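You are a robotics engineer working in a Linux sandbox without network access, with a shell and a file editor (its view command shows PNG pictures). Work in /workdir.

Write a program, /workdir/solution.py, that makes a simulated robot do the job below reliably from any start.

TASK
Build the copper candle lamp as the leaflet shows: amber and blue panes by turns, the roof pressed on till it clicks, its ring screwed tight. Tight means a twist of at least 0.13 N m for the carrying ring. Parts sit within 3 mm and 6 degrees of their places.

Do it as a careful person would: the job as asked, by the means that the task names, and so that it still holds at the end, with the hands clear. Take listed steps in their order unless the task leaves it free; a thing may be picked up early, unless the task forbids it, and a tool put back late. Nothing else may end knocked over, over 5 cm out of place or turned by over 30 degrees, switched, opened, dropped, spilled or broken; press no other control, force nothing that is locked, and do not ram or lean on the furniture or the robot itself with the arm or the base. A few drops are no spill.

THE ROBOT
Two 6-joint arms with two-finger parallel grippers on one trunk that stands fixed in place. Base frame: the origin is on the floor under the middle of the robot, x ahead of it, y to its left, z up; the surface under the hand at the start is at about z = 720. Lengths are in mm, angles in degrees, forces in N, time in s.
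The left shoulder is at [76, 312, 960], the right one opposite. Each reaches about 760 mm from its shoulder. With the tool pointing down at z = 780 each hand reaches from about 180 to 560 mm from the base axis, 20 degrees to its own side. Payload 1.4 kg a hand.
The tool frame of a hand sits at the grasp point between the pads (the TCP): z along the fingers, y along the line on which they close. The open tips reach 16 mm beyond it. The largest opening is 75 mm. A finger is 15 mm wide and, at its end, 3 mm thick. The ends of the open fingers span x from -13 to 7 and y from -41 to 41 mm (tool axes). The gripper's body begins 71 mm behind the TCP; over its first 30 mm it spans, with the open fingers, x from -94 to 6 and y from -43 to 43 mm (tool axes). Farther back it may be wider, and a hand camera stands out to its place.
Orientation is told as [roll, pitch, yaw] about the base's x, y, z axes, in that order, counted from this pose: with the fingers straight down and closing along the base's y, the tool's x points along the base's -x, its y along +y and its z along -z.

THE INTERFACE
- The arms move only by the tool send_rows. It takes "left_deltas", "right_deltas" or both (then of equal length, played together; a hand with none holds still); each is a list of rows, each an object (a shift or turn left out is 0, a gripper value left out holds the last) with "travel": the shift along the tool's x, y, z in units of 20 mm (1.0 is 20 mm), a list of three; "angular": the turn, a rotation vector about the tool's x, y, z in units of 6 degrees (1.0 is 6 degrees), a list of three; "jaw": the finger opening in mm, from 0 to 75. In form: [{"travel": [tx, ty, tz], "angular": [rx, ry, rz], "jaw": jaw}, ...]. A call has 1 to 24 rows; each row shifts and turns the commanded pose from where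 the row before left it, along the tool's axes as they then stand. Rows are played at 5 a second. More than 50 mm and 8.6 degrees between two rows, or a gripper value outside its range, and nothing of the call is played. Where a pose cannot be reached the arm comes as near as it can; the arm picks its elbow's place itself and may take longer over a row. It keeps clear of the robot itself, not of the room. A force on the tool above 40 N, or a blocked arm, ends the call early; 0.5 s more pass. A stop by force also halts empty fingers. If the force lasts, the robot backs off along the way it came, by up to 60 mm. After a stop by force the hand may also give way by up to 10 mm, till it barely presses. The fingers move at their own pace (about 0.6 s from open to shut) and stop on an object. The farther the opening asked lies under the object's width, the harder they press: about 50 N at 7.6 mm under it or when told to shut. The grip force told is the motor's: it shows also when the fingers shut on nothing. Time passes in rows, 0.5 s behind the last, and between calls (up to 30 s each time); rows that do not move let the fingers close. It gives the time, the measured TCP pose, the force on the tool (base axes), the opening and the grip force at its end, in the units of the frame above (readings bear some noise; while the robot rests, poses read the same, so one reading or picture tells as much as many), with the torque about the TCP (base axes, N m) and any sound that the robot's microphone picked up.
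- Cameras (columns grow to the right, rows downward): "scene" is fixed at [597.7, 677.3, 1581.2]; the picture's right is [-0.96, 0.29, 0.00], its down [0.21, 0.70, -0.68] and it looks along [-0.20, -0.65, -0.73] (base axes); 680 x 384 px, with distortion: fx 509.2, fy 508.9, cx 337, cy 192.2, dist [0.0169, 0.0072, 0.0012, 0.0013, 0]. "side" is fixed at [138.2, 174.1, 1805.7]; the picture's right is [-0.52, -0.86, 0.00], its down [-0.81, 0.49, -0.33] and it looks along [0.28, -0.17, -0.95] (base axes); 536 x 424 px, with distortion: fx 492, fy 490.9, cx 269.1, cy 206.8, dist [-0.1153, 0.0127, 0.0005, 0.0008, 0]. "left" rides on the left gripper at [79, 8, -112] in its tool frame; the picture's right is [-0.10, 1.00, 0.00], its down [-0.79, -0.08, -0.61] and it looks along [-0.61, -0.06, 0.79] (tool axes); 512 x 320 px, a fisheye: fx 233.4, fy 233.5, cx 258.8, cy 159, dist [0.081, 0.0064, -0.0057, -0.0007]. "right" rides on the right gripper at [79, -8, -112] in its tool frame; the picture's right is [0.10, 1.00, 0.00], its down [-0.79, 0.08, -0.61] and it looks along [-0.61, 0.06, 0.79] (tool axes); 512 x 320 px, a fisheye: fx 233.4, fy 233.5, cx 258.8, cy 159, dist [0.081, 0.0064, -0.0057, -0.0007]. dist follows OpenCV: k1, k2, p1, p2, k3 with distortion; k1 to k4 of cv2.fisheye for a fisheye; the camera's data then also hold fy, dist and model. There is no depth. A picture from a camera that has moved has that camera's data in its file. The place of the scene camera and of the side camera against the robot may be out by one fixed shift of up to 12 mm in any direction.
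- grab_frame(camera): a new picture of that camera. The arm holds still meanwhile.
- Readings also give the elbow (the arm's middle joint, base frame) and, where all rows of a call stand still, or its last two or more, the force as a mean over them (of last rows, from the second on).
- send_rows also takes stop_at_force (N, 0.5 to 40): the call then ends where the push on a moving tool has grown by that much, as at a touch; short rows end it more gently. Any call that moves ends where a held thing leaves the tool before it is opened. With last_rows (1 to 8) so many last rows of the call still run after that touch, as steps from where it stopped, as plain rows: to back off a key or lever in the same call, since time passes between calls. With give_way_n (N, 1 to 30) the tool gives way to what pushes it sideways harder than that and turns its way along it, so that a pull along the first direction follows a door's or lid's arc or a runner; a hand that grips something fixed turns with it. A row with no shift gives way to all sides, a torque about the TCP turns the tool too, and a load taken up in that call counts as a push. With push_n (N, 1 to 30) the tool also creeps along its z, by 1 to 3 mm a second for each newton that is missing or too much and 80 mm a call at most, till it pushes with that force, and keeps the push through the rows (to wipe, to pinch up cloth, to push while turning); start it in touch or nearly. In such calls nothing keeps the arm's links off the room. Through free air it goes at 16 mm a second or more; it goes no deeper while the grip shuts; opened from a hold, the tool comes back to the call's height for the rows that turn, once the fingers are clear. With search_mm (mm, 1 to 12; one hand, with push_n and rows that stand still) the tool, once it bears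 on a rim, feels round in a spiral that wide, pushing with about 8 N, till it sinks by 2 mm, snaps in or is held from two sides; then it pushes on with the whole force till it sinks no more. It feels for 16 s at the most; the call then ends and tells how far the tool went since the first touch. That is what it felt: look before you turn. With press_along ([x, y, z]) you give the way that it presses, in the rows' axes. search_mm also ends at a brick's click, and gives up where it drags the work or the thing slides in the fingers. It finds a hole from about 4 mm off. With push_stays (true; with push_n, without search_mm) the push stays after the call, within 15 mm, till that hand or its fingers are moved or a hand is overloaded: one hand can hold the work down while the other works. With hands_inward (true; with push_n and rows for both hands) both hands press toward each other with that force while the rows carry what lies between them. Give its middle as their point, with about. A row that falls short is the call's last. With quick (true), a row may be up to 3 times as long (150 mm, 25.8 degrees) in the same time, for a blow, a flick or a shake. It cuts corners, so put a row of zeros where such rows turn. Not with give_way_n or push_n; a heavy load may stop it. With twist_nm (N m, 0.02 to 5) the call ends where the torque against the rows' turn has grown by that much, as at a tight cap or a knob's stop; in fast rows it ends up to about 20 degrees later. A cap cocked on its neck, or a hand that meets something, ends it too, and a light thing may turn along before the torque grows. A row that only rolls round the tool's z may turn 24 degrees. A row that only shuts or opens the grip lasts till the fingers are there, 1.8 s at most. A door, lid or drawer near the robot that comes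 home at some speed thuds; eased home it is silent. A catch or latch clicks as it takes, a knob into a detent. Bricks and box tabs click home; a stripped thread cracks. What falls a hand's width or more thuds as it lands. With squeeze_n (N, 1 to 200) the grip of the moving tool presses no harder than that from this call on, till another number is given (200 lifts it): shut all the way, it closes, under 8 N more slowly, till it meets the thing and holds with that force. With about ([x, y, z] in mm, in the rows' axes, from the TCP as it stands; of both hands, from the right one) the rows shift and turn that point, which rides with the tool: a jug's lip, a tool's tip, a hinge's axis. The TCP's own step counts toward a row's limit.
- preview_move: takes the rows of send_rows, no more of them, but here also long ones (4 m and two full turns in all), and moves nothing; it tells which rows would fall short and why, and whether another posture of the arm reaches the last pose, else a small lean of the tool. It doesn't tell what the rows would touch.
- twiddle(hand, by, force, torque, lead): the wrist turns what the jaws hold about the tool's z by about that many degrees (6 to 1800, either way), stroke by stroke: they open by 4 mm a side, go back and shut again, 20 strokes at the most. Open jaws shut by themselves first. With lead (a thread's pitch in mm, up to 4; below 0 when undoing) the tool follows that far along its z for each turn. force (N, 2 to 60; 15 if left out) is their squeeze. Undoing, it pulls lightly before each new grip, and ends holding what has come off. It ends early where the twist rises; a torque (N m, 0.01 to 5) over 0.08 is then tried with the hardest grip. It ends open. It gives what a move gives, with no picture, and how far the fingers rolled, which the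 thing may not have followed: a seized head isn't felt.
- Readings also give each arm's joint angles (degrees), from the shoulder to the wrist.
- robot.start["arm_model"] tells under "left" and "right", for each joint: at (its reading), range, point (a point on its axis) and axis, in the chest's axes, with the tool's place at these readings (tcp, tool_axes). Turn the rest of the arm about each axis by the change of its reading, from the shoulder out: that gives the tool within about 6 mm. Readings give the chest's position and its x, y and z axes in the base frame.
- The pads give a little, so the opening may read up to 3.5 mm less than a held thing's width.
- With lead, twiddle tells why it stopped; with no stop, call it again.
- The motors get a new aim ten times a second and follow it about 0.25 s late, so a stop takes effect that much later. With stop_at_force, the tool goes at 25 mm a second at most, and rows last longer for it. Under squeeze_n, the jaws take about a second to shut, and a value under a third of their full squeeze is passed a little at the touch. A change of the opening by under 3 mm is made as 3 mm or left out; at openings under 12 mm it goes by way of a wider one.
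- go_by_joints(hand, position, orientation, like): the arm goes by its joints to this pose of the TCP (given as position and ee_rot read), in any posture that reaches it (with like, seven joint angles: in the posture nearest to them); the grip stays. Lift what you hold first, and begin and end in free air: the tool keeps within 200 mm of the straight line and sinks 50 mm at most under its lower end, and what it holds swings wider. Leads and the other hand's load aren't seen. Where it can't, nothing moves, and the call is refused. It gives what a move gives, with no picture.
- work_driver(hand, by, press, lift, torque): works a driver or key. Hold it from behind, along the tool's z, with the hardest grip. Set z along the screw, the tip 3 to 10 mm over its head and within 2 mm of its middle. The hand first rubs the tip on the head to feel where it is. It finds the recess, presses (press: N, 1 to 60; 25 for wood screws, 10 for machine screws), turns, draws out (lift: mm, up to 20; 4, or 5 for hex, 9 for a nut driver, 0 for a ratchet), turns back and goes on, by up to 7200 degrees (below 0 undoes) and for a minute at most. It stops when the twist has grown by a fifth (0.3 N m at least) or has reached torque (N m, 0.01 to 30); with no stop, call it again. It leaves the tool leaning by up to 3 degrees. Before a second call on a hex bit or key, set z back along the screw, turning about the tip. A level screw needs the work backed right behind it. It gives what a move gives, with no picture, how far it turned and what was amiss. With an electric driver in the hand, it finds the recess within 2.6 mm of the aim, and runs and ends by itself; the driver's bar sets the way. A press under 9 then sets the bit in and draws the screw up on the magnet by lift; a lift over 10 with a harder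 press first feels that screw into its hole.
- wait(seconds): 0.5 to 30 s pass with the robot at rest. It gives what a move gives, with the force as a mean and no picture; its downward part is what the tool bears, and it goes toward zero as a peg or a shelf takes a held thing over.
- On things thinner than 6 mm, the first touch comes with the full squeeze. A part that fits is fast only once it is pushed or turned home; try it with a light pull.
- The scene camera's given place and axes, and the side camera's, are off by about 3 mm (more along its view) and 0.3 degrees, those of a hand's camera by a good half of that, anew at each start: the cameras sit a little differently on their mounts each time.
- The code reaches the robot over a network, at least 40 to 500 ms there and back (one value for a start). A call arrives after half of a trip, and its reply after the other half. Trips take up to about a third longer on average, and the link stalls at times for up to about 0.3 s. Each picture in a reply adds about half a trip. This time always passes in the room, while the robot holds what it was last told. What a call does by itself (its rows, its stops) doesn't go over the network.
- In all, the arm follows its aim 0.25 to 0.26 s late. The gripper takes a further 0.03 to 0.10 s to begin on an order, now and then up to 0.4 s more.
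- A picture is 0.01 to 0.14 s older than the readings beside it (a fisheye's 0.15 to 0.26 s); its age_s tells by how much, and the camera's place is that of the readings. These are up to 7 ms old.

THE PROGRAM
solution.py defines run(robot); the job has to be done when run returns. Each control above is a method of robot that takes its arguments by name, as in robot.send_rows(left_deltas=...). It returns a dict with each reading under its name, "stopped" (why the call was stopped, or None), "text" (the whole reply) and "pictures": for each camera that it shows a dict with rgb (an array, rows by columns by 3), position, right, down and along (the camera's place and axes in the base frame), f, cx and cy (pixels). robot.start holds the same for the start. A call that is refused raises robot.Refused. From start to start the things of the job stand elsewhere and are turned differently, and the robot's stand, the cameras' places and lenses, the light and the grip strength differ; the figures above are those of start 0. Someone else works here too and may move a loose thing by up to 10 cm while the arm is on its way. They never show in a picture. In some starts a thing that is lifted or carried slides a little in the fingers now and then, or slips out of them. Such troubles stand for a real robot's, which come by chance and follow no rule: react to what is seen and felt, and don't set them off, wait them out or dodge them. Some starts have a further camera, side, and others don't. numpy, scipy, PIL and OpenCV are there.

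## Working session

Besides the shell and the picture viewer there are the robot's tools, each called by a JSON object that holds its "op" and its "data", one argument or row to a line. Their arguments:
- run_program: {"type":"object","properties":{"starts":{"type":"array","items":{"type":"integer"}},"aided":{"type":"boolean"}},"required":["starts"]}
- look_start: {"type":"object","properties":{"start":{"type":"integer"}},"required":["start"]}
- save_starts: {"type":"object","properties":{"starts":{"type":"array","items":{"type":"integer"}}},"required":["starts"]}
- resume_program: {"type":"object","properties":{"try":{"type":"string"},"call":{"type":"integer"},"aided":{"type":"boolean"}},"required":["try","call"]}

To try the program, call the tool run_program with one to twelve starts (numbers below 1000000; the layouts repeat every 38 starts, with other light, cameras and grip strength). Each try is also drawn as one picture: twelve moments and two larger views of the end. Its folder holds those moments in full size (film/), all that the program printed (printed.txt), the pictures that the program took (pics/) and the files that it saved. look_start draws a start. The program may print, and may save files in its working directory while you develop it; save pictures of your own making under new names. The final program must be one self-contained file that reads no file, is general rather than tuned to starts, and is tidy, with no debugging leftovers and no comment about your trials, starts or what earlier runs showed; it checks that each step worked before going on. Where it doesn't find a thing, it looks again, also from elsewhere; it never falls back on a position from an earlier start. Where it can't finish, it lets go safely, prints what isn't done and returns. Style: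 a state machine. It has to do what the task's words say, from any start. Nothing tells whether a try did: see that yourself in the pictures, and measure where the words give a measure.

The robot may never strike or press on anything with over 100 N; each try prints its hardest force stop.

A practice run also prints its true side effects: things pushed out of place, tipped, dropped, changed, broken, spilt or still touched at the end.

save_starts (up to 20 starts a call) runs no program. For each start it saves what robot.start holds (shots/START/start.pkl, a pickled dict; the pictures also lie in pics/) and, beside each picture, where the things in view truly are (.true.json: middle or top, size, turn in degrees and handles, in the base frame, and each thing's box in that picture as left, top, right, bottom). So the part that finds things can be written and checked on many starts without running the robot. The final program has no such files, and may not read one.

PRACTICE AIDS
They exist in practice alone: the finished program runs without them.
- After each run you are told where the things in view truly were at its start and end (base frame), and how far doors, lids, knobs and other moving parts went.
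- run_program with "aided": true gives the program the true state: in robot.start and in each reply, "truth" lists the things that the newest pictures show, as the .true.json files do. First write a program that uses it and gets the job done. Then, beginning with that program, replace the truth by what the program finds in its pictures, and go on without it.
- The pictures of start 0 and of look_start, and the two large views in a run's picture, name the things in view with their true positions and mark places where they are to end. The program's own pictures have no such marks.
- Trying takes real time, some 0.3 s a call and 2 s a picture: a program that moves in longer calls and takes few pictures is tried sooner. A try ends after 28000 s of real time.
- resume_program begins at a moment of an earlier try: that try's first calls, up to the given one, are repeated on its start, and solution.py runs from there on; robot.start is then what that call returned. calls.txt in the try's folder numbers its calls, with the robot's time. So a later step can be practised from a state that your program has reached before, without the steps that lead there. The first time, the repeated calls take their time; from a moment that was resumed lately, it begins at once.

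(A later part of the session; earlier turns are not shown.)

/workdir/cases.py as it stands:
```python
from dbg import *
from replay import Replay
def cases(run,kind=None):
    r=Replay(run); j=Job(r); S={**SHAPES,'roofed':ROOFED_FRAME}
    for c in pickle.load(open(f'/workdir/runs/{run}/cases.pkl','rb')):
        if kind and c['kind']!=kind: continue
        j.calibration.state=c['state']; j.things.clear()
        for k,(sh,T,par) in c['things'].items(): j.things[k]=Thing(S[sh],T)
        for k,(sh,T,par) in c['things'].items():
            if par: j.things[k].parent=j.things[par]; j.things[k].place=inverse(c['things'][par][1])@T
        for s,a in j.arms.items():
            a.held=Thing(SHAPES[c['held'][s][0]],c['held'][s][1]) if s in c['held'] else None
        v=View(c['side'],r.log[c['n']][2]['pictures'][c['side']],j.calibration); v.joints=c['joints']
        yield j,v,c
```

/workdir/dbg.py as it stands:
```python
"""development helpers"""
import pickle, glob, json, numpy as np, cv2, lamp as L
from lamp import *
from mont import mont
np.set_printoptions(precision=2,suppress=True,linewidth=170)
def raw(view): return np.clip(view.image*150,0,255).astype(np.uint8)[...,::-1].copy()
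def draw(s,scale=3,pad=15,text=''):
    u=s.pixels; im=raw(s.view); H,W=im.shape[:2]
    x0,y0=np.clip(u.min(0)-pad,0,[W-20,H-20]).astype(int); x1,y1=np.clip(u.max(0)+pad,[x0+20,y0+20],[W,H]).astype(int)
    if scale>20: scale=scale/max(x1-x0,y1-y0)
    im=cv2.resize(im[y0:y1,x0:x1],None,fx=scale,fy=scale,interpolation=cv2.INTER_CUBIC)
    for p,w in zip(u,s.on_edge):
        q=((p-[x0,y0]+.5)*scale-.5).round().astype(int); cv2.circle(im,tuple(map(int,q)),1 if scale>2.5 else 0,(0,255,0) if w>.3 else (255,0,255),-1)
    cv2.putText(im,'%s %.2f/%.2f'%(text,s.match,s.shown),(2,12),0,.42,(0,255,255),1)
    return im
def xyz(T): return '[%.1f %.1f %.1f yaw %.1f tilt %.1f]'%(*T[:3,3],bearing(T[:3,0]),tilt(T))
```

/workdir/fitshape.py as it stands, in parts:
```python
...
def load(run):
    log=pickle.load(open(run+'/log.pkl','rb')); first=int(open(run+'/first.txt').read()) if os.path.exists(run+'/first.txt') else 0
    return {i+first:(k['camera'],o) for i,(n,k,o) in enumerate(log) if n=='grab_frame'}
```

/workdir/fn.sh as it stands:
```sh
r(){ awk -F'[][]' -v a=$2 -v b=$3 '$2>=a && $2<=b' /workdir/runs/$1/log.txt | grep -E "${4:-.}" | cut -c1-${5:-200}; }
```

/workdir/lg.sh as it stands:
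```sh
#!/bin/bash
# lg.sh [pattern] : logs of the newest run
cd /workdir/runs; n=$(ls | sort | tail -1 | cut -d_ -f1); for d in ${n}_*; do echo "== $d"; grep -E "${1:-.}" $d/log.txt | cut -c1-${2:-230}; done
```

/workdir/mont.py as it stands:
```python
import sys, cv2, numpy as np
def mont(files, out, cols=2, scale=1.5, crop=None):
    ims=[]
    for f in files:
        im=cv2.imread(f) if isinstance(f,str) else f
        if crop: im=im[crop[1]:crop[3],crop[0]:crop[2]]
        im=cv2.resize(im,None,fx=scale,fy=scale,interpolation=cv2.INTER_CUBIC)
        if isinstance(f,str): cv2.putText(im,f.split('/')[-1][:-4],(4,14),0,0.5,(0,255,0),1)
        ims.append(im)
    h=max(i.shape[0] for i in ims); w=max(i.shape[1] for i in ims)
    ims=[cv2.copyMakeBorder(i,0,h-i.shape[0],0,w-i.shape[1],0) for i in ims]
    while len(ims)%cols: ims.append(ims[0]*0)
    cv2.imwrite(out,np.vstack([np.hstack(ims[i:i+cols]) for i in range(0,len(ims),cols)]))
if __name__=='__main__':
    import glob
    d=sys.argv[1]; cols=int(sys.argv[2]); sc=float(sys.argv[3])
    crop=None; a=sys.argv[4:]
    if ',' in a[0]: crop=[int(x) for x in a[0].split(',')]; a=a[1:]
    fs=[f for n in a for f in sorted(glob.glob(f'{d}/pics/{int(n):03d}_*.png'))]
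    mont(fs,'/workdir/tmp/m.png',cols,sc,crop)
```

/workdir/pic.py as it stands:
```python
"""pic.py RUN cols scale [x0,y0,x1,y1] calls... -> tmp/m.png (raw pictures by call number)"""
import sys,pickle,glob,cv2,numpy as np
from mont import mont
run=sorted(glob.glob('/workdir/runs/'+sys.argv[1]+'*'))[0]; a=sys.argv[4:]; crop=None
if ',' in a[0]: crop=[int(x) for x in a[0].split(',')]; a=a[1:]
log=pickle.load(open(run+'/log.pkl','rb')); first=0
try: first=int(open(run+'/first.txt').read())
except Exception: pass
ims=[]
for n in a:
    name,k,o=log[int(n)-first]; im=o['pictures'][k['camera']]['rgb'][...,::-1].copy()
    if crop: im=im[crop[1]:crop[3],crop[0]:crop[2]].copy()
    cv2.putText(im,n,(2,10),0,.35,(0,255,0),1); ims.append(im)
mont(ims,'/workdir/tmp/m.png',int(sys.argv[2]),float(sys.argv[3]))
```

{"op": "run_program", "data": {
  "starts": [2,4,5,6,7,9,11,12,16,20],
  "aided": true
}}

```text
start 2: the program ran to its end; ended at 653 s after 283 calls; force stops 0; side effects: none; picture: runs/031_start2/film.png
truly, at the start (base frame, mm): copper frame middle [408.0, -50.0, 780.0], turned -95.0 degrees; candle holder middle [539.0, 20.0, 743.0], turned -18.0 degrees; short candle middle [361.0, 169.0, 750.0], turned -17.0 degrees; amber pane middle [495.0, 314.0, 777.0], turned -98.0 degrees; blue pane middle [483.0, 229.0, 777.0], turned -98.0 degrees; amber pane middle [532.0, 222.0, 777.0], turned -98.0 degrees; blue pane middle [544.0, 307.0, 777.0], turned -98.0 degrees; amber pane middle [594.0, 300.0, 777.0], turned -98.0 degrees; blue pane middle [582.0, 214.0, 777.0], turned -98.0 degrees; copper roof middle [572.0, -144.0, 765.0], turned -94.0 degrees; carrying ring middle [430.0, -213.0, 728.0], turned 66.0 degrees; button peg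 middle [440.0, 590.0, 748.0], turned 180.0 degrees; button peg middle [490.0, 590.0, 748.0], turned 180.0 degrees; cedar rail middle [545.0, 590.0, 801.0], turned -90.0 degrees; rail rack middle [525.0, 590.0, 733.0], turned -90.0 degrees; cedar rail middle [605.0, 590.0, 801.0], turned -90.0 degrees
truly, at the end (base frame, mm): copper frame middle [408.0, -50.0, 780.0], turned -95.0 degrees; candle holder middle [409.0, -51.0, 756.0], turned -62.0 degrees; short candle middle [480.0, 67.0, 750.0], turned -58.0 degrees; amber pane middle [495.0, 314.0, 777.0], turned -98.0 degrees; blue pane middle [483.0, 229.0, 777.0], turned -98.0 degrees; amber pane middle [532.0, 222.0, 777.0], turned -98.0 degrees; blue pane middle [544.0, 307.0, 777.0], turned -98.0 degrees; amber pane middle [594.0, 300.0, 777.0], turned -98.0 degrees; blue pane middle [582.0, 214.0, 777.0], turned -98.0 degrees; copper roof middle [572.0, -144.0, 765.0], turned -94.0 degrees; carrying ring middle [430.0, -213.0, 728.0], turned 66.0 degrees; button peg middle [440.0, 590.0, 748.0], turned 180.0 degrees; pane rack middle [538.0, 264.0, 732.0], turned -98.0 degrees; button peg middle [490.0, 590.0, 748.0], turned 180.0 degrees; cedar rail middle [545.0, 590.0, 801.0], turned -90.0 degrees; rail rack middle [525.0, 590.0, 733.0], turned -90.0 degrees

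start 4: the program ran to its end; ended at 945 s after 616 calls; force stops 0; side effects: none; picture: runs/031_start4/film.png
truly, at the start (base frame, mm): copper frame middle [408.0, -27.0, 780.0], turned -83.0 degrees; candle holder middle [284.0, -127.0, 743.0], turned 10.0 degrees; short candle middle [266.0, 56.0, 750.0], turned 139.0 degrees; amber pane middle [288.0, 246.0, 777.0], turned -101.0 degrees; blue pane middle [271.0, 162.0, 777.0], turned -101.0 degrees; amber pane middle [321.0, 152.0, 777.0], turned -101.0 degrees; blue pane middle [337.0, 237.0, 777.0], turned -101.0 degrees; amber pane middle [386.0, 227.0, 777.0], turned -101.0 degrees; blue pane middle [370.0, 143.0, 777.0], turned -101.0 degrees; copper roof middle [453.0, -282.0, 765.0], turned -82.0 degrees; carrying ring middle [274.0, -196.0, 728.0], turned 88.0 degrees; pane rack middle [329.0, 195.0, 732.0], turned -101.0 degrees; candle lamp leaflet middle [663.0, -58.0, 853.0], turned -91.0 degrees; button peg middle [340.0, 440.0, 748.0], turned 180.0 degrees; cedar rail middle [445.0, 440.0, 801.0], turned -90.0 degrees; button peg middle [390.0, 440.0, 748.0], turned 180.0 degrees
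truly, at the end (base frame, mm): copper frame middle [343.0, 3.0, 780.0], turned -94.0 degrees; candle holder middle [343.0, 4.0, 756.0], turned 11.0 degrees; short candle middle [343.0, 4.0, 791.0], turned 146.0 degrees; amber pane middle [367.0, -45.0, 789.0], turned -154.0 degrees; blue pane middle [319.0, 52.0, 789.0], turned -154.0 degrees; amber pane middle [289.0, 7.0, 789.0], turned -94.0 degrees; blue pane middle [313.0, -41.0, 789.0], turned 146.0 degrees; amber pane middle [373.0, 49.0, 789.0], turned 146.0 degrees; blue pane middle [397.0, 0.0, 789.0], turned -94.0 degrees; copper roof middle [343.0, 3.0, 877.0], turned -34.0 degrees; carrying ring middle [343.0, 3.0, 940.0], turned 146.0 degrees; button peg middle [340.0, 440.0, 748.0], turned 180.0 degrees; cedar rail middle [445.0, 440.0, 801.0], turned -90.0 degrees; button peg middle [390.0, 440.0, 748.0], turned 180.0 degrees; cedar rail middle [505.0, 440.0, 801.0], turned -90.0 degrees; rail rack middle [425.0, 440.0, 733.0], turned -90.0 degrees

start 5: the program ran to its end; ended at 1254 s after 672 calls; force stops 0; side effects: none; picture: runs/031_start5/film.png
truly, at the start (base frame, mm): copper frame middle [484.0, -56.0, 780.0], turned -86.0 degrees; candle holder middle [333.0, -8.0, 743.0], turned -89.0 degrees; short candle middle [318.0, 129.0, 750.0], turned -118.0 degrees; amber pane middle [394.0, 196.0, 777.0], turned -77.0 degrees; blue pane middle [414.0, 112.0, 777.0], turned -77.0 degrees; amber pane middle [462.0, 123.0, 777.0], turned -77.0 degrees; blue pane middle [443.0, 207.0, 777.0], turned -77.0 degrees; amber pane middle [491.0, 219.0, 777.0], turned -77.0 degrees; blue pane middle [511.0, 135.0, 777.0], turned -77.0 degrees; copper roof middle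 [522.0, -271.0, 765.0], turned -89.0 degrees; carrying ring middle [367.0, -236.0, 728.0], turned -38.0 degrees; pane rack middle [452.0, 165.0, 732.0], turned -77.0 degrees; button peg middle [390.0, 440.0, 748.0], turned 180.0 degrees; button peg middle [440.0, 440.0, 748.0], turned 180.0 degrees; cedar rail middle [495.0, 440.0, 801.0], turned -90.0 degrees; candle lamp leaflet middle [711.0, -61.0, 853.0], turned -89.0 degrees
truly, at the end (base frame, mm): copper frame middle [333.0, 0.0, 780.0], turned -75.0 degrees; candle holder middle [333.0, 0.0, 756.0], turned -119.0 degrees; short candle middle [333.0, 0.0, 791.0], turned -159.0 degrees; amber pane middle [281.0, -14.0, 789.0], turned -75.0 degrees; blue pane middle [294.0, 38.0, 789.0], turned -135.0 degrees; amber pane middle [371.0, -38.0, 789.0], turned -135.0 degrees; blue pane middle [385.0, 14.0, 789.0], turned -75.0 degrees; amber pane middle [346.0, 52.0, 789.0], turned 165.0 degrees; blue pane middle [319.0, -53.0, 789.0], turned 165.0 degrees; copper roof middle [333.0, 0.0, 877.0], turned -15.0 degrees; carrying ring middle [333.0, 0.0, 943.0], turned -114.0 degrees; button peg middle [390.0, 440.0, 748.0], turned 180.0 degrees; cedar rail middle [495.0, 440.0, 801.0], turned -90.0 degrees; button peg middle [440.0, 440.0, 748.0], turned 180.0 degrees; rail rack middle [475.0, 440.0, 733.0], turned -90.0 degrees; cedar rail middle [555.0, 440.0, 801.0], turned -90.0 degrees

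start 6: the program ran to its end; ended at 824 s after 510 calls; force stops 0; side effects: none; picture: runs/031_start6/film.png
truly, at the start (base frame, mm): copper frame middle [345.0, 73.0, 780.0], turned -102.0 degrees; candle holder middle [508.0, 159.0, 743.0], turned 102.0 degrees; short candle middle [285.0, 294.0, 750.0], turned -131.0 degrees; amber pane middle [409.0, 384.0, 777.0], turned -101.0 degrees; blue pane middle [393.0, 300.0, 777.0], turned -101.0 degrees; amber pane middle [442.0, 290.0, 777.0], turned -101.0 degrees; blue pane middle [458.0, 374.0, 777.0], turned -101.0 degrees; amber pane middle [507.0, 365.0, 777.0], turned -101.0 degrees; blue pane middle [491.0, 280.0, 777.0], turned -101.0 degrees; copper roof middle [474.0, -146.0, 765.0], turned -90.0 degrees; carrying ring middle [262.0, -221.0, 728.0], turned 102.0 degrees; pane rack middle [450.0, 332.0, 732.0], turned -101.0 degrees; button peg middle [340.0, 590.0, 748.0], turned 180.0 degrees; button peg middle [390.0, 590.0, 748.0], turned 180.0 degrees; cedar rail middle [445.0, 590.0, 801.0], turned -90.0 degrees; rail rack middle [425.0, 590.0, 733.0], turned -90.0 degrees
truly, at the end (base frame, mm): copper frame middle [357.0, 75.0, 780.0], turned -126.0 degrees; candle holder middle [357.0, 74.0, 756.0], turned 79.0 degrees; amber pane middle [406.0, 97.0, 789.0], turned -66.0 degrees; blue pane middle [308.0, 52.0, 789.0], turned 114.0 degrees; amber pane middle [352.0, 20.0, 789.0], turned 174.0 degrees; blue pane middle [401.0, 43.0, 789.0], turned -126.0 degrees; amber pane middle [313.0, 106.0, 789.0], turned -126.0 degrees; blue pane middle [362.0, 128.0, 789.0], turned 174.0 degrees; copper roof middle [357.0, 75.0, 877.0], turned -66.0 degrees; carrying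 ring middle [357.0, 75.0, 940.0], turned 154.0 degrees; pane rack middle [450.0, 332.0, 732.0], turned -101.0 degrees; button peg middle [340.0, 590.0, 748.0], turned 180.0 degrees; cedar rail middle [445.0, 590.0, 801.0], turned -90.0 degrees; button peg middle [390.0, 590.0, 748.0], turned 180.0 degrees; cedar rail middle [505.0, 590.0, 801.0], turned -90.0 degrees; rail rack middle [425.0, 590.0, 733.0], turned -90.0 degrees

start 7: the program ran to its end; ended at 851 s after 546 calls; force stops 0; side effects: none; picture: runs/031_start7/film.png
truly, at the start (base frame, mm): copper frame middle [571.0, 28.0, 780.0], turned -94.0 degrees; candle holder middle [429.0, 19.0, 743.0], turned 135.0 degrees; short candle middle [392.0, 82.0, 750.0], turned -144.0 degrees; amber pane middle [468.0, 303.0, 777.0], turned -105.0 degrees; blue pane middle [446.0, 220.0, 777.0], turned -105.0 degrees; amber pane middle [495.0, 207.0, 777.0], turned -105.0 degrees; blue pane middle [516.0, 290.0, 777.0], turned -105.0 degrees; amber pane middle [565.0, 278.0, 777.0], turned -105.0 degrees; blue pane middle [543.0, 195.0, 777.0], turned -105.0 degrees; copper roof middle [609.0, -180.0, 765.0], turned -105.0 degrees; carrying ring middle [472.0, -270.0, 728.0], turned 33.0 degrees; button peg middle [490.0, 540.0, 748.0], turned 180.0 degrees; button peg middle [540.0, 540.0, 748.0], turned 180.0 degrees; cedar rail middle [595.0, 540.0, 801.0], turned -90.0 degrees; drilled stile middle [440.0, 800.0, 738.0], turned -90.0 degrees; rail rack middle [575.0, 540.0, 733.0], turned -90.0 degrees
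truly, at the end (base frame, mm): copper frame middle [441.0, 49.0, 780.0], turned -79.0 degrees; candle holder middle [441.0, 49.0, 756.0], turned 177.0 degrees; short candle middle [441.0, 49.0, 791.0], turned -176.0 degrees; amber pane middle [406.0, 90.0, 789.0], turned -139.0 degrees; blue pane middle [459.0, 101.0, 789.0], turned 161.0 degrees; amber pane middle [423.0, -2.0, 789.0], turned 161.0 degrees; blue pane middle [476.0, 8.0, 789.0], turned -139.0 degrees; amber pane middle [494.0, 59.0, 789.0], turned -79.0 degrees; blue pane middle [388.0, 39.0, 789.0], turned -79.0 degrees; copper roof middle [441.0, 49.0, 877.0], turned -79.0 degrees; carrying ring middle [441.0, 49.0, 940.0], turned 160.0 degrees; button peg middle [490.0, 540.0, 748.0], turned 180.0 degrees; pane rack middle [506.0, 249.0, 732.0], turned -105.0 degrees; button peg middle [540.0, 540.0, 748.0], turned 180.0 degrees; cedar rail middle [595.0, 540.0, 801.0], turned -90.0 degrees; rail rack middle [575.0, 540.0, 733.0], turned -90.0 degrees

start 9: the program ran to its end; ended at 794 s after 525 calls; force stops 0; side effects: none; picture: runs/031_start9/film.png
truly, at the start (base frame, mm): copper frame middle [491.0, 27.0, 780.0], turned 49.0 degrees; candle holder middle [448.0, -167.0, 743.0], turned -89.0 degrees; short candle middle [324.0, 113.0, 750.0], turned 92.0 degrees; amber pane middle [494.0, 362.0, 777.0], turned -106.0 degrees; blue pane middle [470.0, 279.0, 777.0], turned -106.0 degrees; amber pane middle [518.0, 266.0, 777.0], turned -106.0 degrees; blue pane middle [542.0, 349.0, 777.0], turned -106.0 degrees; amber pane middle [590.0, 335.0, 777.0], turned -106.0 degrees; blue pane middle [567.0, 252.0, 777.0], turned -106.0 degrees; copper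 roof middle [575.0, -180.0, 765.0], turned -90.0 degrees; carrying ring middle [379.0, -215.0, 728.0], turned -80.0 degrees; pane rack middle [530.0, 307.0, 732.0], turned -106.0 degrees; button peg middle [440.0, 540.0, 748.0], turned 180.0 degrees; button peg middle [490.0, 540.0, 748.0], turned 180.0 degrees; cedar rail middle [545.0, 540.0, 801.0], turned -90.0 degrees; rail rack middle [525.0, 540.0, 733.0], turned -90.0 degrees
truly, at the end (base frame, mm): copper frame middle [401.0, 73.0, 780.0], turned 39.0 degrees; candle holder middle [402.0, 73.0, 756.0], turned -65.0 degrees; short candle middle [402.0, 73.0, 791.0], turned 82.0 degrees; amber pane middle [420.0, 124.0, 789.0], turned 159.0 degrees; blue pane middle [383.0, 22.0, 789.0], turned 159.0 degrees; amber pane middle [348.0, 64.0, 789.0], turned -80.0 degrees; blue pane middle [367.0, 115.0, 789.0], turned -141.0 degrees; amber pane middle [435.0, 31.0, 789.0], turned -141.0 degrees; blue pane middle [455.0, 82.0, 789.0], turned -81.0 degrees; copper roof middle [401.0, 73.0, 877.0], turned -81.0 degrees; carrying ring middle [401.0, 73.0, 940.0], turned -31.0 degrees; button peg middle [440.0, 540.0, 748.0], turned 180.0 degrees; button peg middle [490.0, 540.0, 748.0], turned 180.0 degrees; pane rack middle [530.0, 307.0, 732.0], turned -106.0 degrees; cedar rail middle [545.0, 540.0, 801.0], turned -90.0 degrees; rail rack middle [525.0, 540.0, 733.0], turned -90.0 degrees

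start 11: the program ran to its end; ended at 612 s after 317 calls; force stops 0; side effects: none; picture: runs/031_start11/film.png
truly, at the start (base frame, mm): copper frame middle [523.0, -32.0, 780.0], turned -91.0 degrees; candle holder middle [440.0, -233.0, 743.0], turned -12.0 degrees; short candle middle [382.0, -74.0, 750.0], turned -43.0 degrees; amber pane middle [469.0, 207.0, 777.0], turned -77.0 degrees; blue pane middle [488.0, 123.0, 777.0], turned -77.0 degrees; amber pane middle [537.0, 134.0, 777.0], turned -77.0 degrees; blue pane middle [518.0, 218.0, 777.0], turned -77.0 degrees; amber pane middle [567.0, 229.0, 777.0], turned -77.0 degrees; blue pane middle [586.0, 145.0, 777.0], turned -77.0 degrees; copper roof middle [625.0, -280.0, 765.0], turned -90.0 degrees; carrying ring middle [403.0, -161.0, 728.0], turned -174.0 degrees; button peg middle [490.0, 440.0, 748.0], turned 180.0 degrees; drilled stile middle [440.0, 700.0, 738.0], turned -90.0 degrees; button peg middle [540.0, 440.0, 748.0], turned 180.0 degrees; cedar rail middle [595.0, 440.0, 801.0], turned -90.0 degrees; plain stile middle [515.0, 700.0, 738.0], turned -90.0 degrees
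truly, at the end (base frame, mm): copper frame middle [432.0, -6.0, 780.0], turned -70.0 degrees; candle holder middle [432.0, -6.0, 756.0], turned 52.0 degrees; short candle middle [432.0, -6.0, 791.0], turned -7.0 degrees; amber pane middle [412.0, 192.0, 735.0], turned -76.0 degrees; blue pane middle [488.0, 123.0, 777.0], turned -77.0 degrees; amber pane middle [473.0, -42.0, 789.0], turned -130.0 degrees; blue pane middle [518.0, 218.0, 777.0], turned -77.0 degrees; amber pane middle [442.0, 47.0, 789.0], turned 170.0 degrees; blue pane middle [586.0, 145.0, 777.0], turned -77.0 degrees; copper roof middle [625.0, -280.0, 765.0], turned -90.0 degrees; carrying ring middle [403.0, -161.0, 728.0], turned -174.0 degrees; pane rack middle [528.0, 176.0, 732.0], turned -77.0 degrees; button peg middle [490.0, 440.0, 748.0], turned 180.0 degrees; button peg middle [540.0, 440.0, 748.0], turned 180.0 degrees; rail rack middle [575.0, 440.0, 733.0], turned -90.0 degrees; cedar rail middle [595.0, 440.0, 801.0], turned -90.0 degrees
Traceback (most recent call last):
  File "/workdir/lamp.py", line 1255, in handling_of
    return (LYING if thing.lying else HANDLING)[thing.shape]
           ~~~~~~~~~~~~~~~~~~~~~~~~~~~~~~~~~~~~^^^^^^^^^^^^^
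KeyError: <lamp.Shape object at 0x7f8b48b3e8b0>

start 12: the program ran to its end; ended at 197 s after 95 calls; force stops 0; side effects: none; picture: runs/031_start12/film.png
truly, at the start (base frame, mm): copper frame middle [364.0, 62.0, 780.0], turned 24.0 degrees; candle holder middle [247.0, 263.0, 743.0], turned 94.0 degrees; short candle middle [216.0, 70.0, 750.0], turned 133.0 degrees; amber pane middle [335.0, 329.0, 777.0], turned -91.0 degrees; blue pane middle [334.0, 243.0, 777.0], turned -91.0 degrees; amber pane middle [384.0, 242.0, 777.0], turned -91.0 degrees; blue pane middle [385.0, 328.0, 777.0], turned -91.0 degrees; amber pane middle [435.0, 328.0, 777.0], turned -91.0 degrees; blue pane middle [434.0, 242.0, 777.0], turned -91.0 degrees; copper roof middle [451.0, -133.0, 765.0], turned 177.0 degrees; carrying ring middle [349.0, -257.0, 728.0], turned -149.0 degrees; pane rack middle [384.0, 285.0, 732.0], turned -91.0 degrees; cedar rail middle [445.0, 540.0, 801.0], turned -90.0 degrees; button peg middle [340.0, 540.0, 748.0], turned 180.0 degrees; button peg middle [390.0, 540.0, 748.0], turned 180.0 degrees; cedar rail middle [505.0, 540.0, 801.0], turned -90.0 degrees
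truly, at the end (base frame, mm): copper frame middle [364.0, 62.0, 780.0], turned 24.0 degrees; candle holder middle [365.0, 62.0, 756.0], turned 118.0 degrees; short candle middle [216.0, 70.0, 750.0], turned 133.0 degrees; amber pane middle [335.0, 329.0, 777.0], turned -91.0 degrees; blue pane middle [334.0, 243.0, 777.0], turned -91.0 degrees; amber pane middle [384.0, 242.0, 777.0], turned -91.0 degrees; blue pane middle [385.0, 328.0, 777.0], turned -91.0 degrees; amber pane middle [435.0, 328.0, 777.0], turned -91.0 degrees; blue pane middle [434.0, 242.0, 777.0], turned -91.0 degrees; copper roof middle [451.0, -133.0, 765.0], turned 177.0 degrees; carrying ring middle [349.0, -257.0, 728.0], turned -149.0 degrees; pane rack middle [384.0, 285.0, 732.0], turned -91.0 degrees; button peg middle [340.0, 540.0, 748.0], turned 180.0 degrees; cedar rail middle [445.0, 540.0, 801.0], turned -90.0 degrees; button peg middle [390.0, 540.0, 748.0], turned 180.0 degrees; cedar rail middle [505.0, 540.0, 801.0], turned -90.0 degrees

start 16: the program ran to its end; ended at 693 s after 392 calls; force stops 0; side effects: none; picture: runs/031_start16/film.png
truly, at the start (base frame, mm): copper frame middle [379.0, 42.0, 780.0], turned -91.0 degrees; candle holder middle [546.0, -21.0, 743.0], turned 33.0 degrees; short candle middle [332.0, 163.0, 750.0], turned 74.0 degrees; amber pane middle [416.0, 311.0, 777.0], turned -57.0 degrees; blue pane middle [463.0, 239.0, 777.0], turned -57.0 degrees; amber pane middle [505.0, 266.0, 777.0], turned -57.0 degrees; blue pane middle [458.0, 339.0, 777.0], turned -57.0 degrees; amber pane middle [500.0, 366.0, 777.0], turned -57.0 degrees; blue pane middle [547.0, 294.0, 777.0], turned -57.0 degrees; copper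 roof middle [567.0, -175.0, 765.0], turned -88.0 degrees; carrying ring middle [457.0, -250.0, 728.0], turned 177.0 degrees; button peg middle [440.0, 540.0, 748.0], turned 180.0 degrees; button peg middle [490.0, 540.0, 748.0], turned 180.0 degrees; cedar rail middle [545.0, 540.0, 801.0], turned -90.0 degrees; rail rack middle [525.0, 540.0, 733.0], turned -90.0 degrees; drilled stile middle [390.0, 800.0, 738.0], turned -90.0 degrees
truly, at the end (base frame, mm): copper frame middle [379.0, 42.0, 780.0], turned -90.0 degrees; candle holder middle [379.0, 42.0, 756.0], turned 63.0 degrees; short candle middle [380.0, 42.0, 791.0], turned 66.0 degrees; amber pane middle [406.0, 89.0, 789.0], turned -30.0 degrees; blue pane middle [433.0, 42.0, 789.0], turned -90.0 degrees; amber pane middle [325.0, 43.0, 789.0], turned -90.0 degrees; blue pane middle [352.0, -5.0, 789.0], turned 150.0 degrees; amber pane middle [406.0, -5.0, 789.0], turned -150.0 degrees; blue pane middle [352.0, 89.0, 789.0], turned -150.0 degrees; copper roof middle [379.0, 42.0, 877.0], turned -30.0 degrees; carrying ring middle [458.0, -258.0, 728.0], turned 175.0 degrees; button peg middle [440.0, 540.0, 748.0], turned 180.0 degrees; pane rack middle [482.0, 303.0, 732.0], turned -57.0 degrees; button peg middle [490.0, 540.0, 748.0], turned 180.0 degrees; cedar rail middle [545.0, 540.0, 801.0], turned -90.0 degrees; rail rack middle [525.0, 540.0, 733.0], turned -90.0 degrees

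start 20: the program ran to its end; ended at 855 s after 539 calls; force stops 0; side effects: none; picture: runs/031_start20/film.png
truly, at the start (base frame, mm): copper frame middle [516.0, 0.0, 780.0], turned -86.0 degrees; candle holder middle [354.0, -42.0, 743.0], turned -175.0 degrees; short candle middle [407.0, -22.0, 750.0], turned 139.0 degrees; amber pane middle [406.0, 283.0, 777.0], turned -80.0 degrees; blue pane middle [422.0, 199.0, 777.0], turned -80.0 degrees; amber pane middle [471.0, 207.0, 777.0], turned -80.0 degrees; blue pane middle [456.0, 292.0, 777.0], turned -80.0 degrees; amber pane middle [505.0, 301.0, 777.0], turned -80.0 degrees; blue pane middle [520.0, 216.0, 777.0], turned -80.0 degrees; copper roof middle [617.0, -252.0, 765.0], turned -52.0 degrees; carrying ring middle [427.0, -260.0, 728.0], turned -138.0 degrees; button peg middle [440.0, 490.0, 748.0], turned 180.0 degrees; button peg middle [490.0, 490.0, 748.0], turned 180.0 degrees; cedar rail middle [545.0, 490.0, 801.0], turned -90.0 degrees; drilled stile middle [390.0, 750.0, 738.0], turned -90.0 degrees; rail rack middle [525.0, 490.0, 733.0], turned -90.0 degrees
truly, at the end (base frame, mm): copper frame middle [403.0, 57.0, 780.0], turned -89.0 degrees; candle holder middle [404.0, 56.0, 756.0], turned 144.0 degrees; short candle middle [404.0, 56.0, 791.0], turned 130.0 degrees; amber pane middle [349.0, 55.0, 789.0], turned -89.0 degrees; blue pane middle [374.0, 103.0, 789.0], turned -149.0 degrees; amber pane middle [432.0, 11.0, 789.0], turned -148.0 degrees; blue pane middle [457.0, 58.0, 789.0], turned -89.0 degrees; amber pane middle [429.0, 104.0, 789.0], turned 152.0 degrees; blue pane middle [378.0, 9.0, 789.0], turned 151.0 degrees; copper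 roof middle [403.0, 57.0, 877.0], turned -29.0 degrees; carrying ring middle [403.0, 57.0, 940.0], turned -28.0 degrees; button peg middle [440.0, 490.0, 748.0], turned 180.0 degrees; button peg middle [490.0, 490.0, 748.0], turned 180.0 degrees; pane rack middle [463.0, 250.0, 732.0], turned -80.0 degrees; cedar rail middle [545.0, 490.0, 801.0], turned -90.0 degrees; rail rack middle [525.0, 490.0, 733.0], turned -90.0 degrees
```

```bash
cd /workdir && cp lamp.py tmp/lamp_031.py; ./lg.sh "Setback|STOP|Not done|built" 130 | grep -v "it sank\|torque grew" | sed 's/; the commanded.*//'
```

```text
== 031_start11
[196]   STOP stopped in row 6 (left hand): the held thing left the tool
[196] Setback: the amber pane 3 has slipped out of the fingers
[247] Setback: the amber pane 3 is nowhere to be seen
[298] Setback: the amber pane 3 is nowhere to be seen
== 031_start12
[67] Setback: no hand can put the candle in
[71] Setback: no hand can put the candle in
[75] Setback: no hand can put the candle in
[79] Setback: no hand can put the candle in
[83] Setback: no hand can put the candle in
[87] Setback: no hand can put the candle in
[91] Setback: no hand can put the candle in
[95] Not done: the candle is not put in; the amber pane 1 is not put in; the amber pane 2 is not put in; the amber pane 3 is not p
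== 031_start16
[332]   STOP stopped in row 4 (right hand): the held thing left the tool
[332] Setback: the ring has slipped out of the fingers
[349] Setback: the ring is not where it was
[366] Setback: the ring is not where it was
[376] Setback: no hand can put the ring in
[380] Setback: no hand can put the ring in
[384] Setback: no hand can put the ring in
[388] Setback: no hand can put the ring in
[392] Not done: the ring is not put in; the ring is not screwed tight
== 031_start2
[110] Setback: the candle does not go into its seat
[139] Setback: the candle does not go into its seat
[166] Setback: the candle does not go into its seat
[197] Setback: the candle does not go into its seat
[224] Setback: the candle does not go into its seat
[251] Setback: the candle does not go into its seat
[276] Setback: the candle does not go into its seat
[283] Not done: the candle is not put in; the amber pane 1 is not put in; the amber pane 2 is not put in; the amber pane 3 is not 
== 031_start20
[539] The lamp is built.
== 031_start4
[70] Setback: the holder is not where it was
[98] Setback: the holder is not where it was
[128] Setback: the frame is not where it was
[139] Setback: the left arm finds no free way
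[616] The lamp is built.
== 031_start5
[361] Setback: the ring is not where it was
[411] Setback: the ring is nowhere to be seen
[462] Setback: the ring is nowhere to be seen
[512] Setback: the ring is nowhere to be seen
[563] Setback: the ring is nowhere to be seen
[616] Setback: the ring is nowhere to be seen
[668] Setback: the ring is nowhere to be seen
[672] Not done: the ring is not put in; the ring is not screwed tight
== 031_start6
[300]   STOP stopped in row 4 (right hand): the held thing left the tool
[300] Setback: the ring has slipped out of the fingers
[510] The lamp is built.
== 031_start7
[120] Setback: the frame is not where it was
[546] The lamp is built.
== 031_start9
[276] Setback: the roof is not where it was
[525] The lamp is built.
```

```bash
cd /workdir && . ./fn.sh; echo S11; r 031_start11 184 210 "" 170; echo S16; r 031_start16 322 376 "" 150 | grep -v "jaws"; echo S6; r 031_start6 290 312 "" 150
```

```text
S11
[185] STATE choose ['amber pane 3'] amber pane 2 left 0.44 meet=False spot=None t=357
[185] STATE pick ['amber pane 3'] amber pane 3 left 0.44 meet=False spot=None t=357
[186]   jaws left 66 -> 66.6 N 0.0
[188]   see amber pane 3 0.68/1.00 [456.8 211.3 729.1 yaw -167.6 tilt 0.9] 
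[190]   see amber pane 3 0.69/1.00 [457.7 212.4 728.1 yaw -167.4 tilt 0.6] 
[192]   see amber pane 3 0.68/1.00 [457.6 212.3 727.6 yaw -166.8 tilt 0.8] 
[194]   see amber pane 3 0.69/1.00 [457.1 212.1 727.4 yaw -166.9 tilt 1.2] 
[195]   jaws left 0 -> 52.2 N 14.2
[196]   STOP stopped in row 6 (left hand): the held thing left the tool; the commanded pose is now the measured one
[196] Setback: the amber pane 3 has slipped out of the fingers
[196] STATE recover ['amber pane 3'] amber pane 3 left 0.44 meet=False spot=None t=374
[198]   jaws left 26 -> 25.2 N 0.0
[200]   jaws right 50 -> 50.4 N 0.0
[207] cand amber pane 3 3 [(0.2, 0.63, 353, 187, 89), (0.2, 0.4, 343, 184, 90), (0.18, 0.63, 447, 215, 90)]
[209] cand amber pane 3 4 [(0.24, 0.65, 353, 187, 89), (0.14, 0.64, 355, 184, 90), (0.09, 0.61, 452, 196, 89)]
S16
[322]   see ring 0.71/0.88 [444.8 -276.0 732.3 yaw 177.7 tilt 102.5] [457.0, -250.0, 728.0] y177.0 t102
[324]   see ring 0.53/0.50 [444.8 -276.2 732.7 yaw 172.7 tilt 102.5] [457.0, -250.0, 728.0] y177.0 t102
[326]   see ring 0.84/0.55 [444.7 -275.9 730.3 yaw 177.8 tilt 102.6] [457.0, -250.0, 728.0] y177.0 t102
[328]   see ring 0.74/0.16 [443.8 -275.7 732.7 yaw 174.0 tilt 102.5] [457.0, -250.0, 728.0] y177.0 t102
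[330]   see ring 0.74/0.33 [444.0 -275.9 731.6 yaw 175.4 tilt 102.6] [457.0, -250.0, 728.0] y177.0 t102
[332]   STOP stopped in row 4 (right hand): the held thing left the tool; the commanded pose is now the measured one
[332] Setback: the ring has slipped out of the fingers
[332] STATE recover ['ring'] ring right 0.21 meet=False spot=[345.4 -231.2 733.4 yaw 176.3 tilt 102.5] t=565
[342] cand ring 3 [(0.58, 0.76, 446, -284, 102), (0.12, 0.37, 435, -272, 102), (0.1, 0.23, 456, -276, 102)]
[342] STATE choose ['ring'] ring right 0.21 meet=False spot=[345.4 -231.2 733.4 yaw 176.3 tilt 102.5] t=583
[342] STATE move_part ['ring'] ring right 0.22 meet=False spot=[346.0 -231.2 733.3 yaw 177.5 tilt 102.5] t=583
[345]   see ring 0.83/0.87 [444.4 -282.7 731.0 yaw 176.0 tilt 102.5] [458.0, -258.0, 728.0] y175.0 t102
[347]   see ring 0.56/0.45 [443.9 -284.2 732.4 yaw 172.6 tilt 102.5] [458.0, -258.0, 728.0] y175.0 t102
[349]   see ring 0.32/0.35 [444.5 -280.5 732.8 yaw 177.4 tilt 102.5] [458.0, -258.0, 728.0] y175.0 t102
[349] Setback: the ring is not where it was
[349] STATE recover ['ring'] ring right 0.22 meet=False spot=[346.0 -231.2 733.3 yaw 177.5 tilt 102.5] t=607
[359] cand ring 3 [(0.58, 0.81, 447, -284, 102), (0.1, 0.22, 453, -277, 102), (0.09, 0.22, 440, -275, 102)]
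[359] STATE choose ['ring'] ring right 0.22 meet=False spot=[346.0 -231.2 733.3 yaw 177.5 tilt 102.5] t=625
[359] STATE move_part ['ring'] ring right 0.22 meet=False spot=[345.7 -231.2 733.4 yaw 176.8 tilt 102.5] t=625
[362]   see ring 0.78/0.88 [444.4 -283.1 731.2 yaw 176.4 tilt 102.5] [458.0, -258.0, 728.0] y175.0 t102
[364]   see ring 0.56/0.47 [444.4 -283.1 732.1 yaw 176.6 tilt 102.5] [458.0, -258.0, 728.0] y175.0 t102
[366]   see ring 0.30/0.27 [445.4 -280.7 732.9 yaw 177.6 tilt 102.5] [458.0, -258.0, 728.0] y175.0 t102
[366] Setback: the ring is not where it was
[366] STATE recover ['ring'] ring right 0.22 meet=False spot=[345.7 -231.2 733.4 yaw 176.8 tilt 102.5] t=648
[376] cand ring 3 [(0.61, 0.82, 445, -282, 102), (0.12, 0.34, 437, -271, 102), (0.07, 0.21, 448, -278, 102)]
[376] STATE choose ['ring'] ring right 0.22 meet=False spot=[345.7 -231.2 733.4 yaw 176.8 tilt 102.5] t=667
[376] Setback: no hand can put the ring in
[376] STATE recover ['ring'] none t=667
S6
[290]   jaws right 42 -> 42.0 N 0.1
[292]   see ring 0.72/0.90 [230.0 -225.5 731.6 yaw 101.1 tilt 102.5] [262.0, -221.0, 728.0] y102.0 t102
[294]   see ring 0.71/0.72 [229.0 -224.8 730.7 yaw 100.9 tilt 102.5] [262.0, -221.0, 728.0] y102.0 t102
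[296]   see ring 0.76/0.40 [229.2 -225.6 730.8 yaw 101.6 tilt 102.6] [262.0, -221.0, 728.0] y102.0 t102
[298]   see ring 0.64/0.38 [229.2 -225.4 731.4 yaw 100.1 tilt 102.5] [262.0, -221.0, 728.0] y102.0 t102
[299]   jaws right 0 -> 21.2 N 31.7
[300]   STOP stopped in row 4 (right hand): the held thing left the tool; the commanded pose is now the measured one
[300] Setback: the ring has slipped out of the fingers
[300] STATE recover ['ring'] ring right 0.24 meet=False spot=[256.5 -152.3 733.3 yaw 100.4 tilt 102.5] t=479
[302]   jaws left 59 -> 59.0 N 0.1
[303]   jaws right 12 -> 12.0 N 0.0
[310] cand ring 3 [(0.7, 0.83, 231, -223, 102), (0.13, 0.45, 244, -221, 0), (0.11, 0.26, 239, -233, 102)]
[310] STATE choose ['ring'] ring right 0.24 meet=False spot=[256.5 -152.3 733.3 yaw 100.4 tilt 102.5] t=492
[310] STATE move_part ['ring'] ring right 0.27 meet=False spot=[256.3 -151.3 733.6 yaw 97.9 tilt 102.4] t=492
[311]   jaws right 42 -> 42.0 N 0.1
```

```bash
cd /workdir && python - <<'E'
from dbg import *
for run,side,idx,nm in (('031_start11','left',range(194,199),'amber'),('031_start16','right',range(330,335),'ring'),('031_start6','right',range(298,303),'ring'),('030_start1','left',range(395,404),'blue')):
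  log=pickle.load(open('/workdir/runs/%s/log.pkl'%run,'rb')); print(run)
  for i in idx:
    n,k,o=log[i]
    if side+'_position' in o: print('  ',i,n,len(k.get(side+'_deltas',[])),o['clock'],o[side+'_position'],o[side+'_force'],o[side+'_opening'],o[side+'_grasp_force'],o.get('heard'))
log=pickle.load(open('/workdir/runs/031_start11/log.pkl','rb'))
for i in (202,204,206):
    for t in log[i][2].get('truth',[]):
        if 'amber' in t['name'] and t['centre'][2]<760: print(t)
E
python pic.py 031_start11 2 1 194 203 205 207
```

```text
031_start11
   195 send_rows 1 372.4 [465.3, 200.7, 832.7] [0.3, 0.2, 2.0] 52.2 14.2 None
   196 send_rows 10 374.3 [464.6, 202.1, 887.9] [-1.2, 0.6, -1.1] 40.8 0.0 None
   197 wait 0 376.2 [464.5, 201.6, 887.6] [-0.2, 0.2, -0.2] 13.5 0.1 None
   198 send_rows 1 377.5 [464.6, 202.0, 887.6] [0.4, 0.1, -0.4] 25.2 0.0 None
031_start16
   331 send_rows 1 563.1 [452.6, -270.5, 744.5] [0.7, 1.0, 0.3] 21.2 35.4 None
   332 send_rows 4 564.8 [451.3, -269.9, 772.2] [2.2, 1.7, -2.6] 10.1 0.1 None
   333 wait 0 566.6 [451.0, -269.9, 771.9] [0.9, 0.7, -0.6] 0.0 12.4 None
   334 send_rows 0 567.8 [451.0, -269.9, 771.9] [0.0, -0.1, -0.1] 0.0 12.4 None
031_start6
   299 send_rows 1 477.7 [238.5, -221.1, 741.8] [-0.8, -0.7, 0.7] 21.2 31.7 None
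   300 send_rows 4 479.1 [237.0, -221.9, 770.8] [1.8, 0.7, -0.8] 3.8 0.1 None
   301 wait 0 480.7 [236.5, -222.1, 770.8] [0.6, 1.4, 0.4] 0.0 41.1 None
   302 send_rows 0 481.7 [236.5, -222.1, 770.8] [1.1, 0.4, 0.4] 0.0 41.4 None
030_start1
   395 send_rows 10 661.8 [429.9, -55.1, 969.5] [-5.0, 3.5, -3.2] 52.4 15.2 None
   396 send_rows 0 662.8 [430.0, -55.2, 969.8] [-4.2, 3.0, -2.4] 52.4 14.5 None
   397 send_rows 14 666.5 [468.0, 83.2, 909.4] [-3.7, 0.8, -1.1] 52.0 15.4 None
   399 send_rows 24 672.5 [361.4, -25.2, 924.4] [1.6, -0.3, -0.4] 52.2 15.7 None
   400 send_rows 7 674.3 [357.6, -55.3, 930.0] [-0.7, 1.5, -0.6] 52.2 15.8 None
   402 send_rows 18 677.9 [345.3, 19.1, 908.9] [0.5, -2.3, -0.3] 40.3 0.0 None
   403 wait 0 679.6 [345.0, 18.8, 908.6] [-0.3, 0.4, -0.9] 16.4 0.1 None
{'name': 'amber pane', 'centre': [412.0, 192.0, 735.0], 'size': [53.0, 3.0, 98.0], 'yaw': -76.0, 'tilt': 106, 'foot_top_z': [720.0, 750.0]}
{'name': 'amber pane', 'centre': [412.0, 192.0, 735.0], 'size': [53.0, 3.0, 98.0], 'yaw': -76.0, 'tilt': 106, 'foot_top_z': [720.0, 750.0]}
{'name': 'amber pane', 'centre': [412.0, 192.0, 735.0], 'size': [53.0, 3.0, 98.0], 'yaw': -76.0, 'tilt': 106, 'foot_top_z': [720.0, 750.0]}Traceback (most recent call last):
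  File "/workdir/pic.py", line 11, in <module>
    name,k,o=log[int(n)-first]; im=o['pictures'][k['camera']]['rgb'][...,::-1].copy()
                                                 ~^^^^^^^^^^
KeyError: 'camera'
```

View /workdir/tmp/m.png

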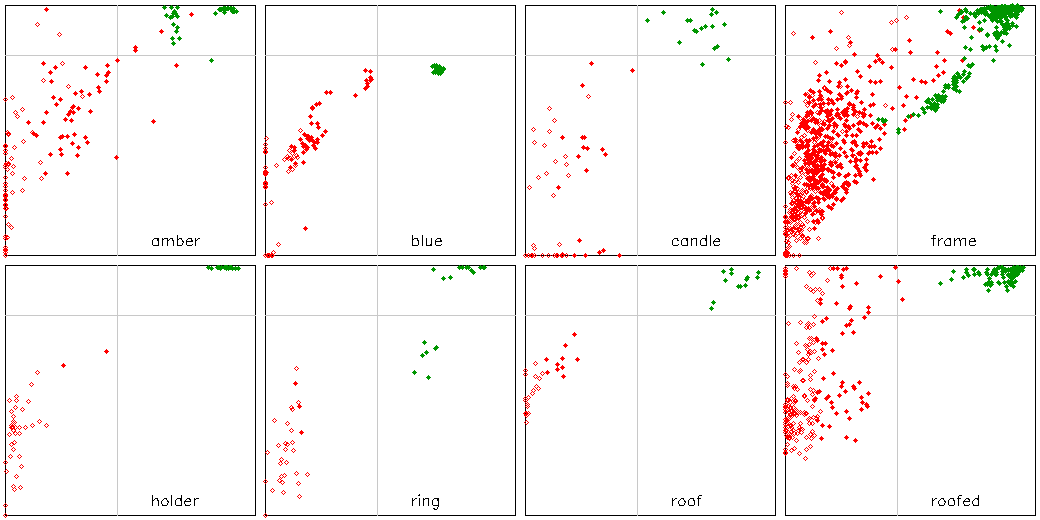

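```bash
cd /workdir && sed -i "s/    name,k,o=log\[int(n)-first\]; im=/    n=str(next(i for i in range(int(n),int(n)+99) if log[i-first][0]=='grab_frame')); name,k,o=log[int(n)-first]; im=/" pic.py && python pic.py 031_start11 2 1 194 202 204 207
```

```text
(no output)
```

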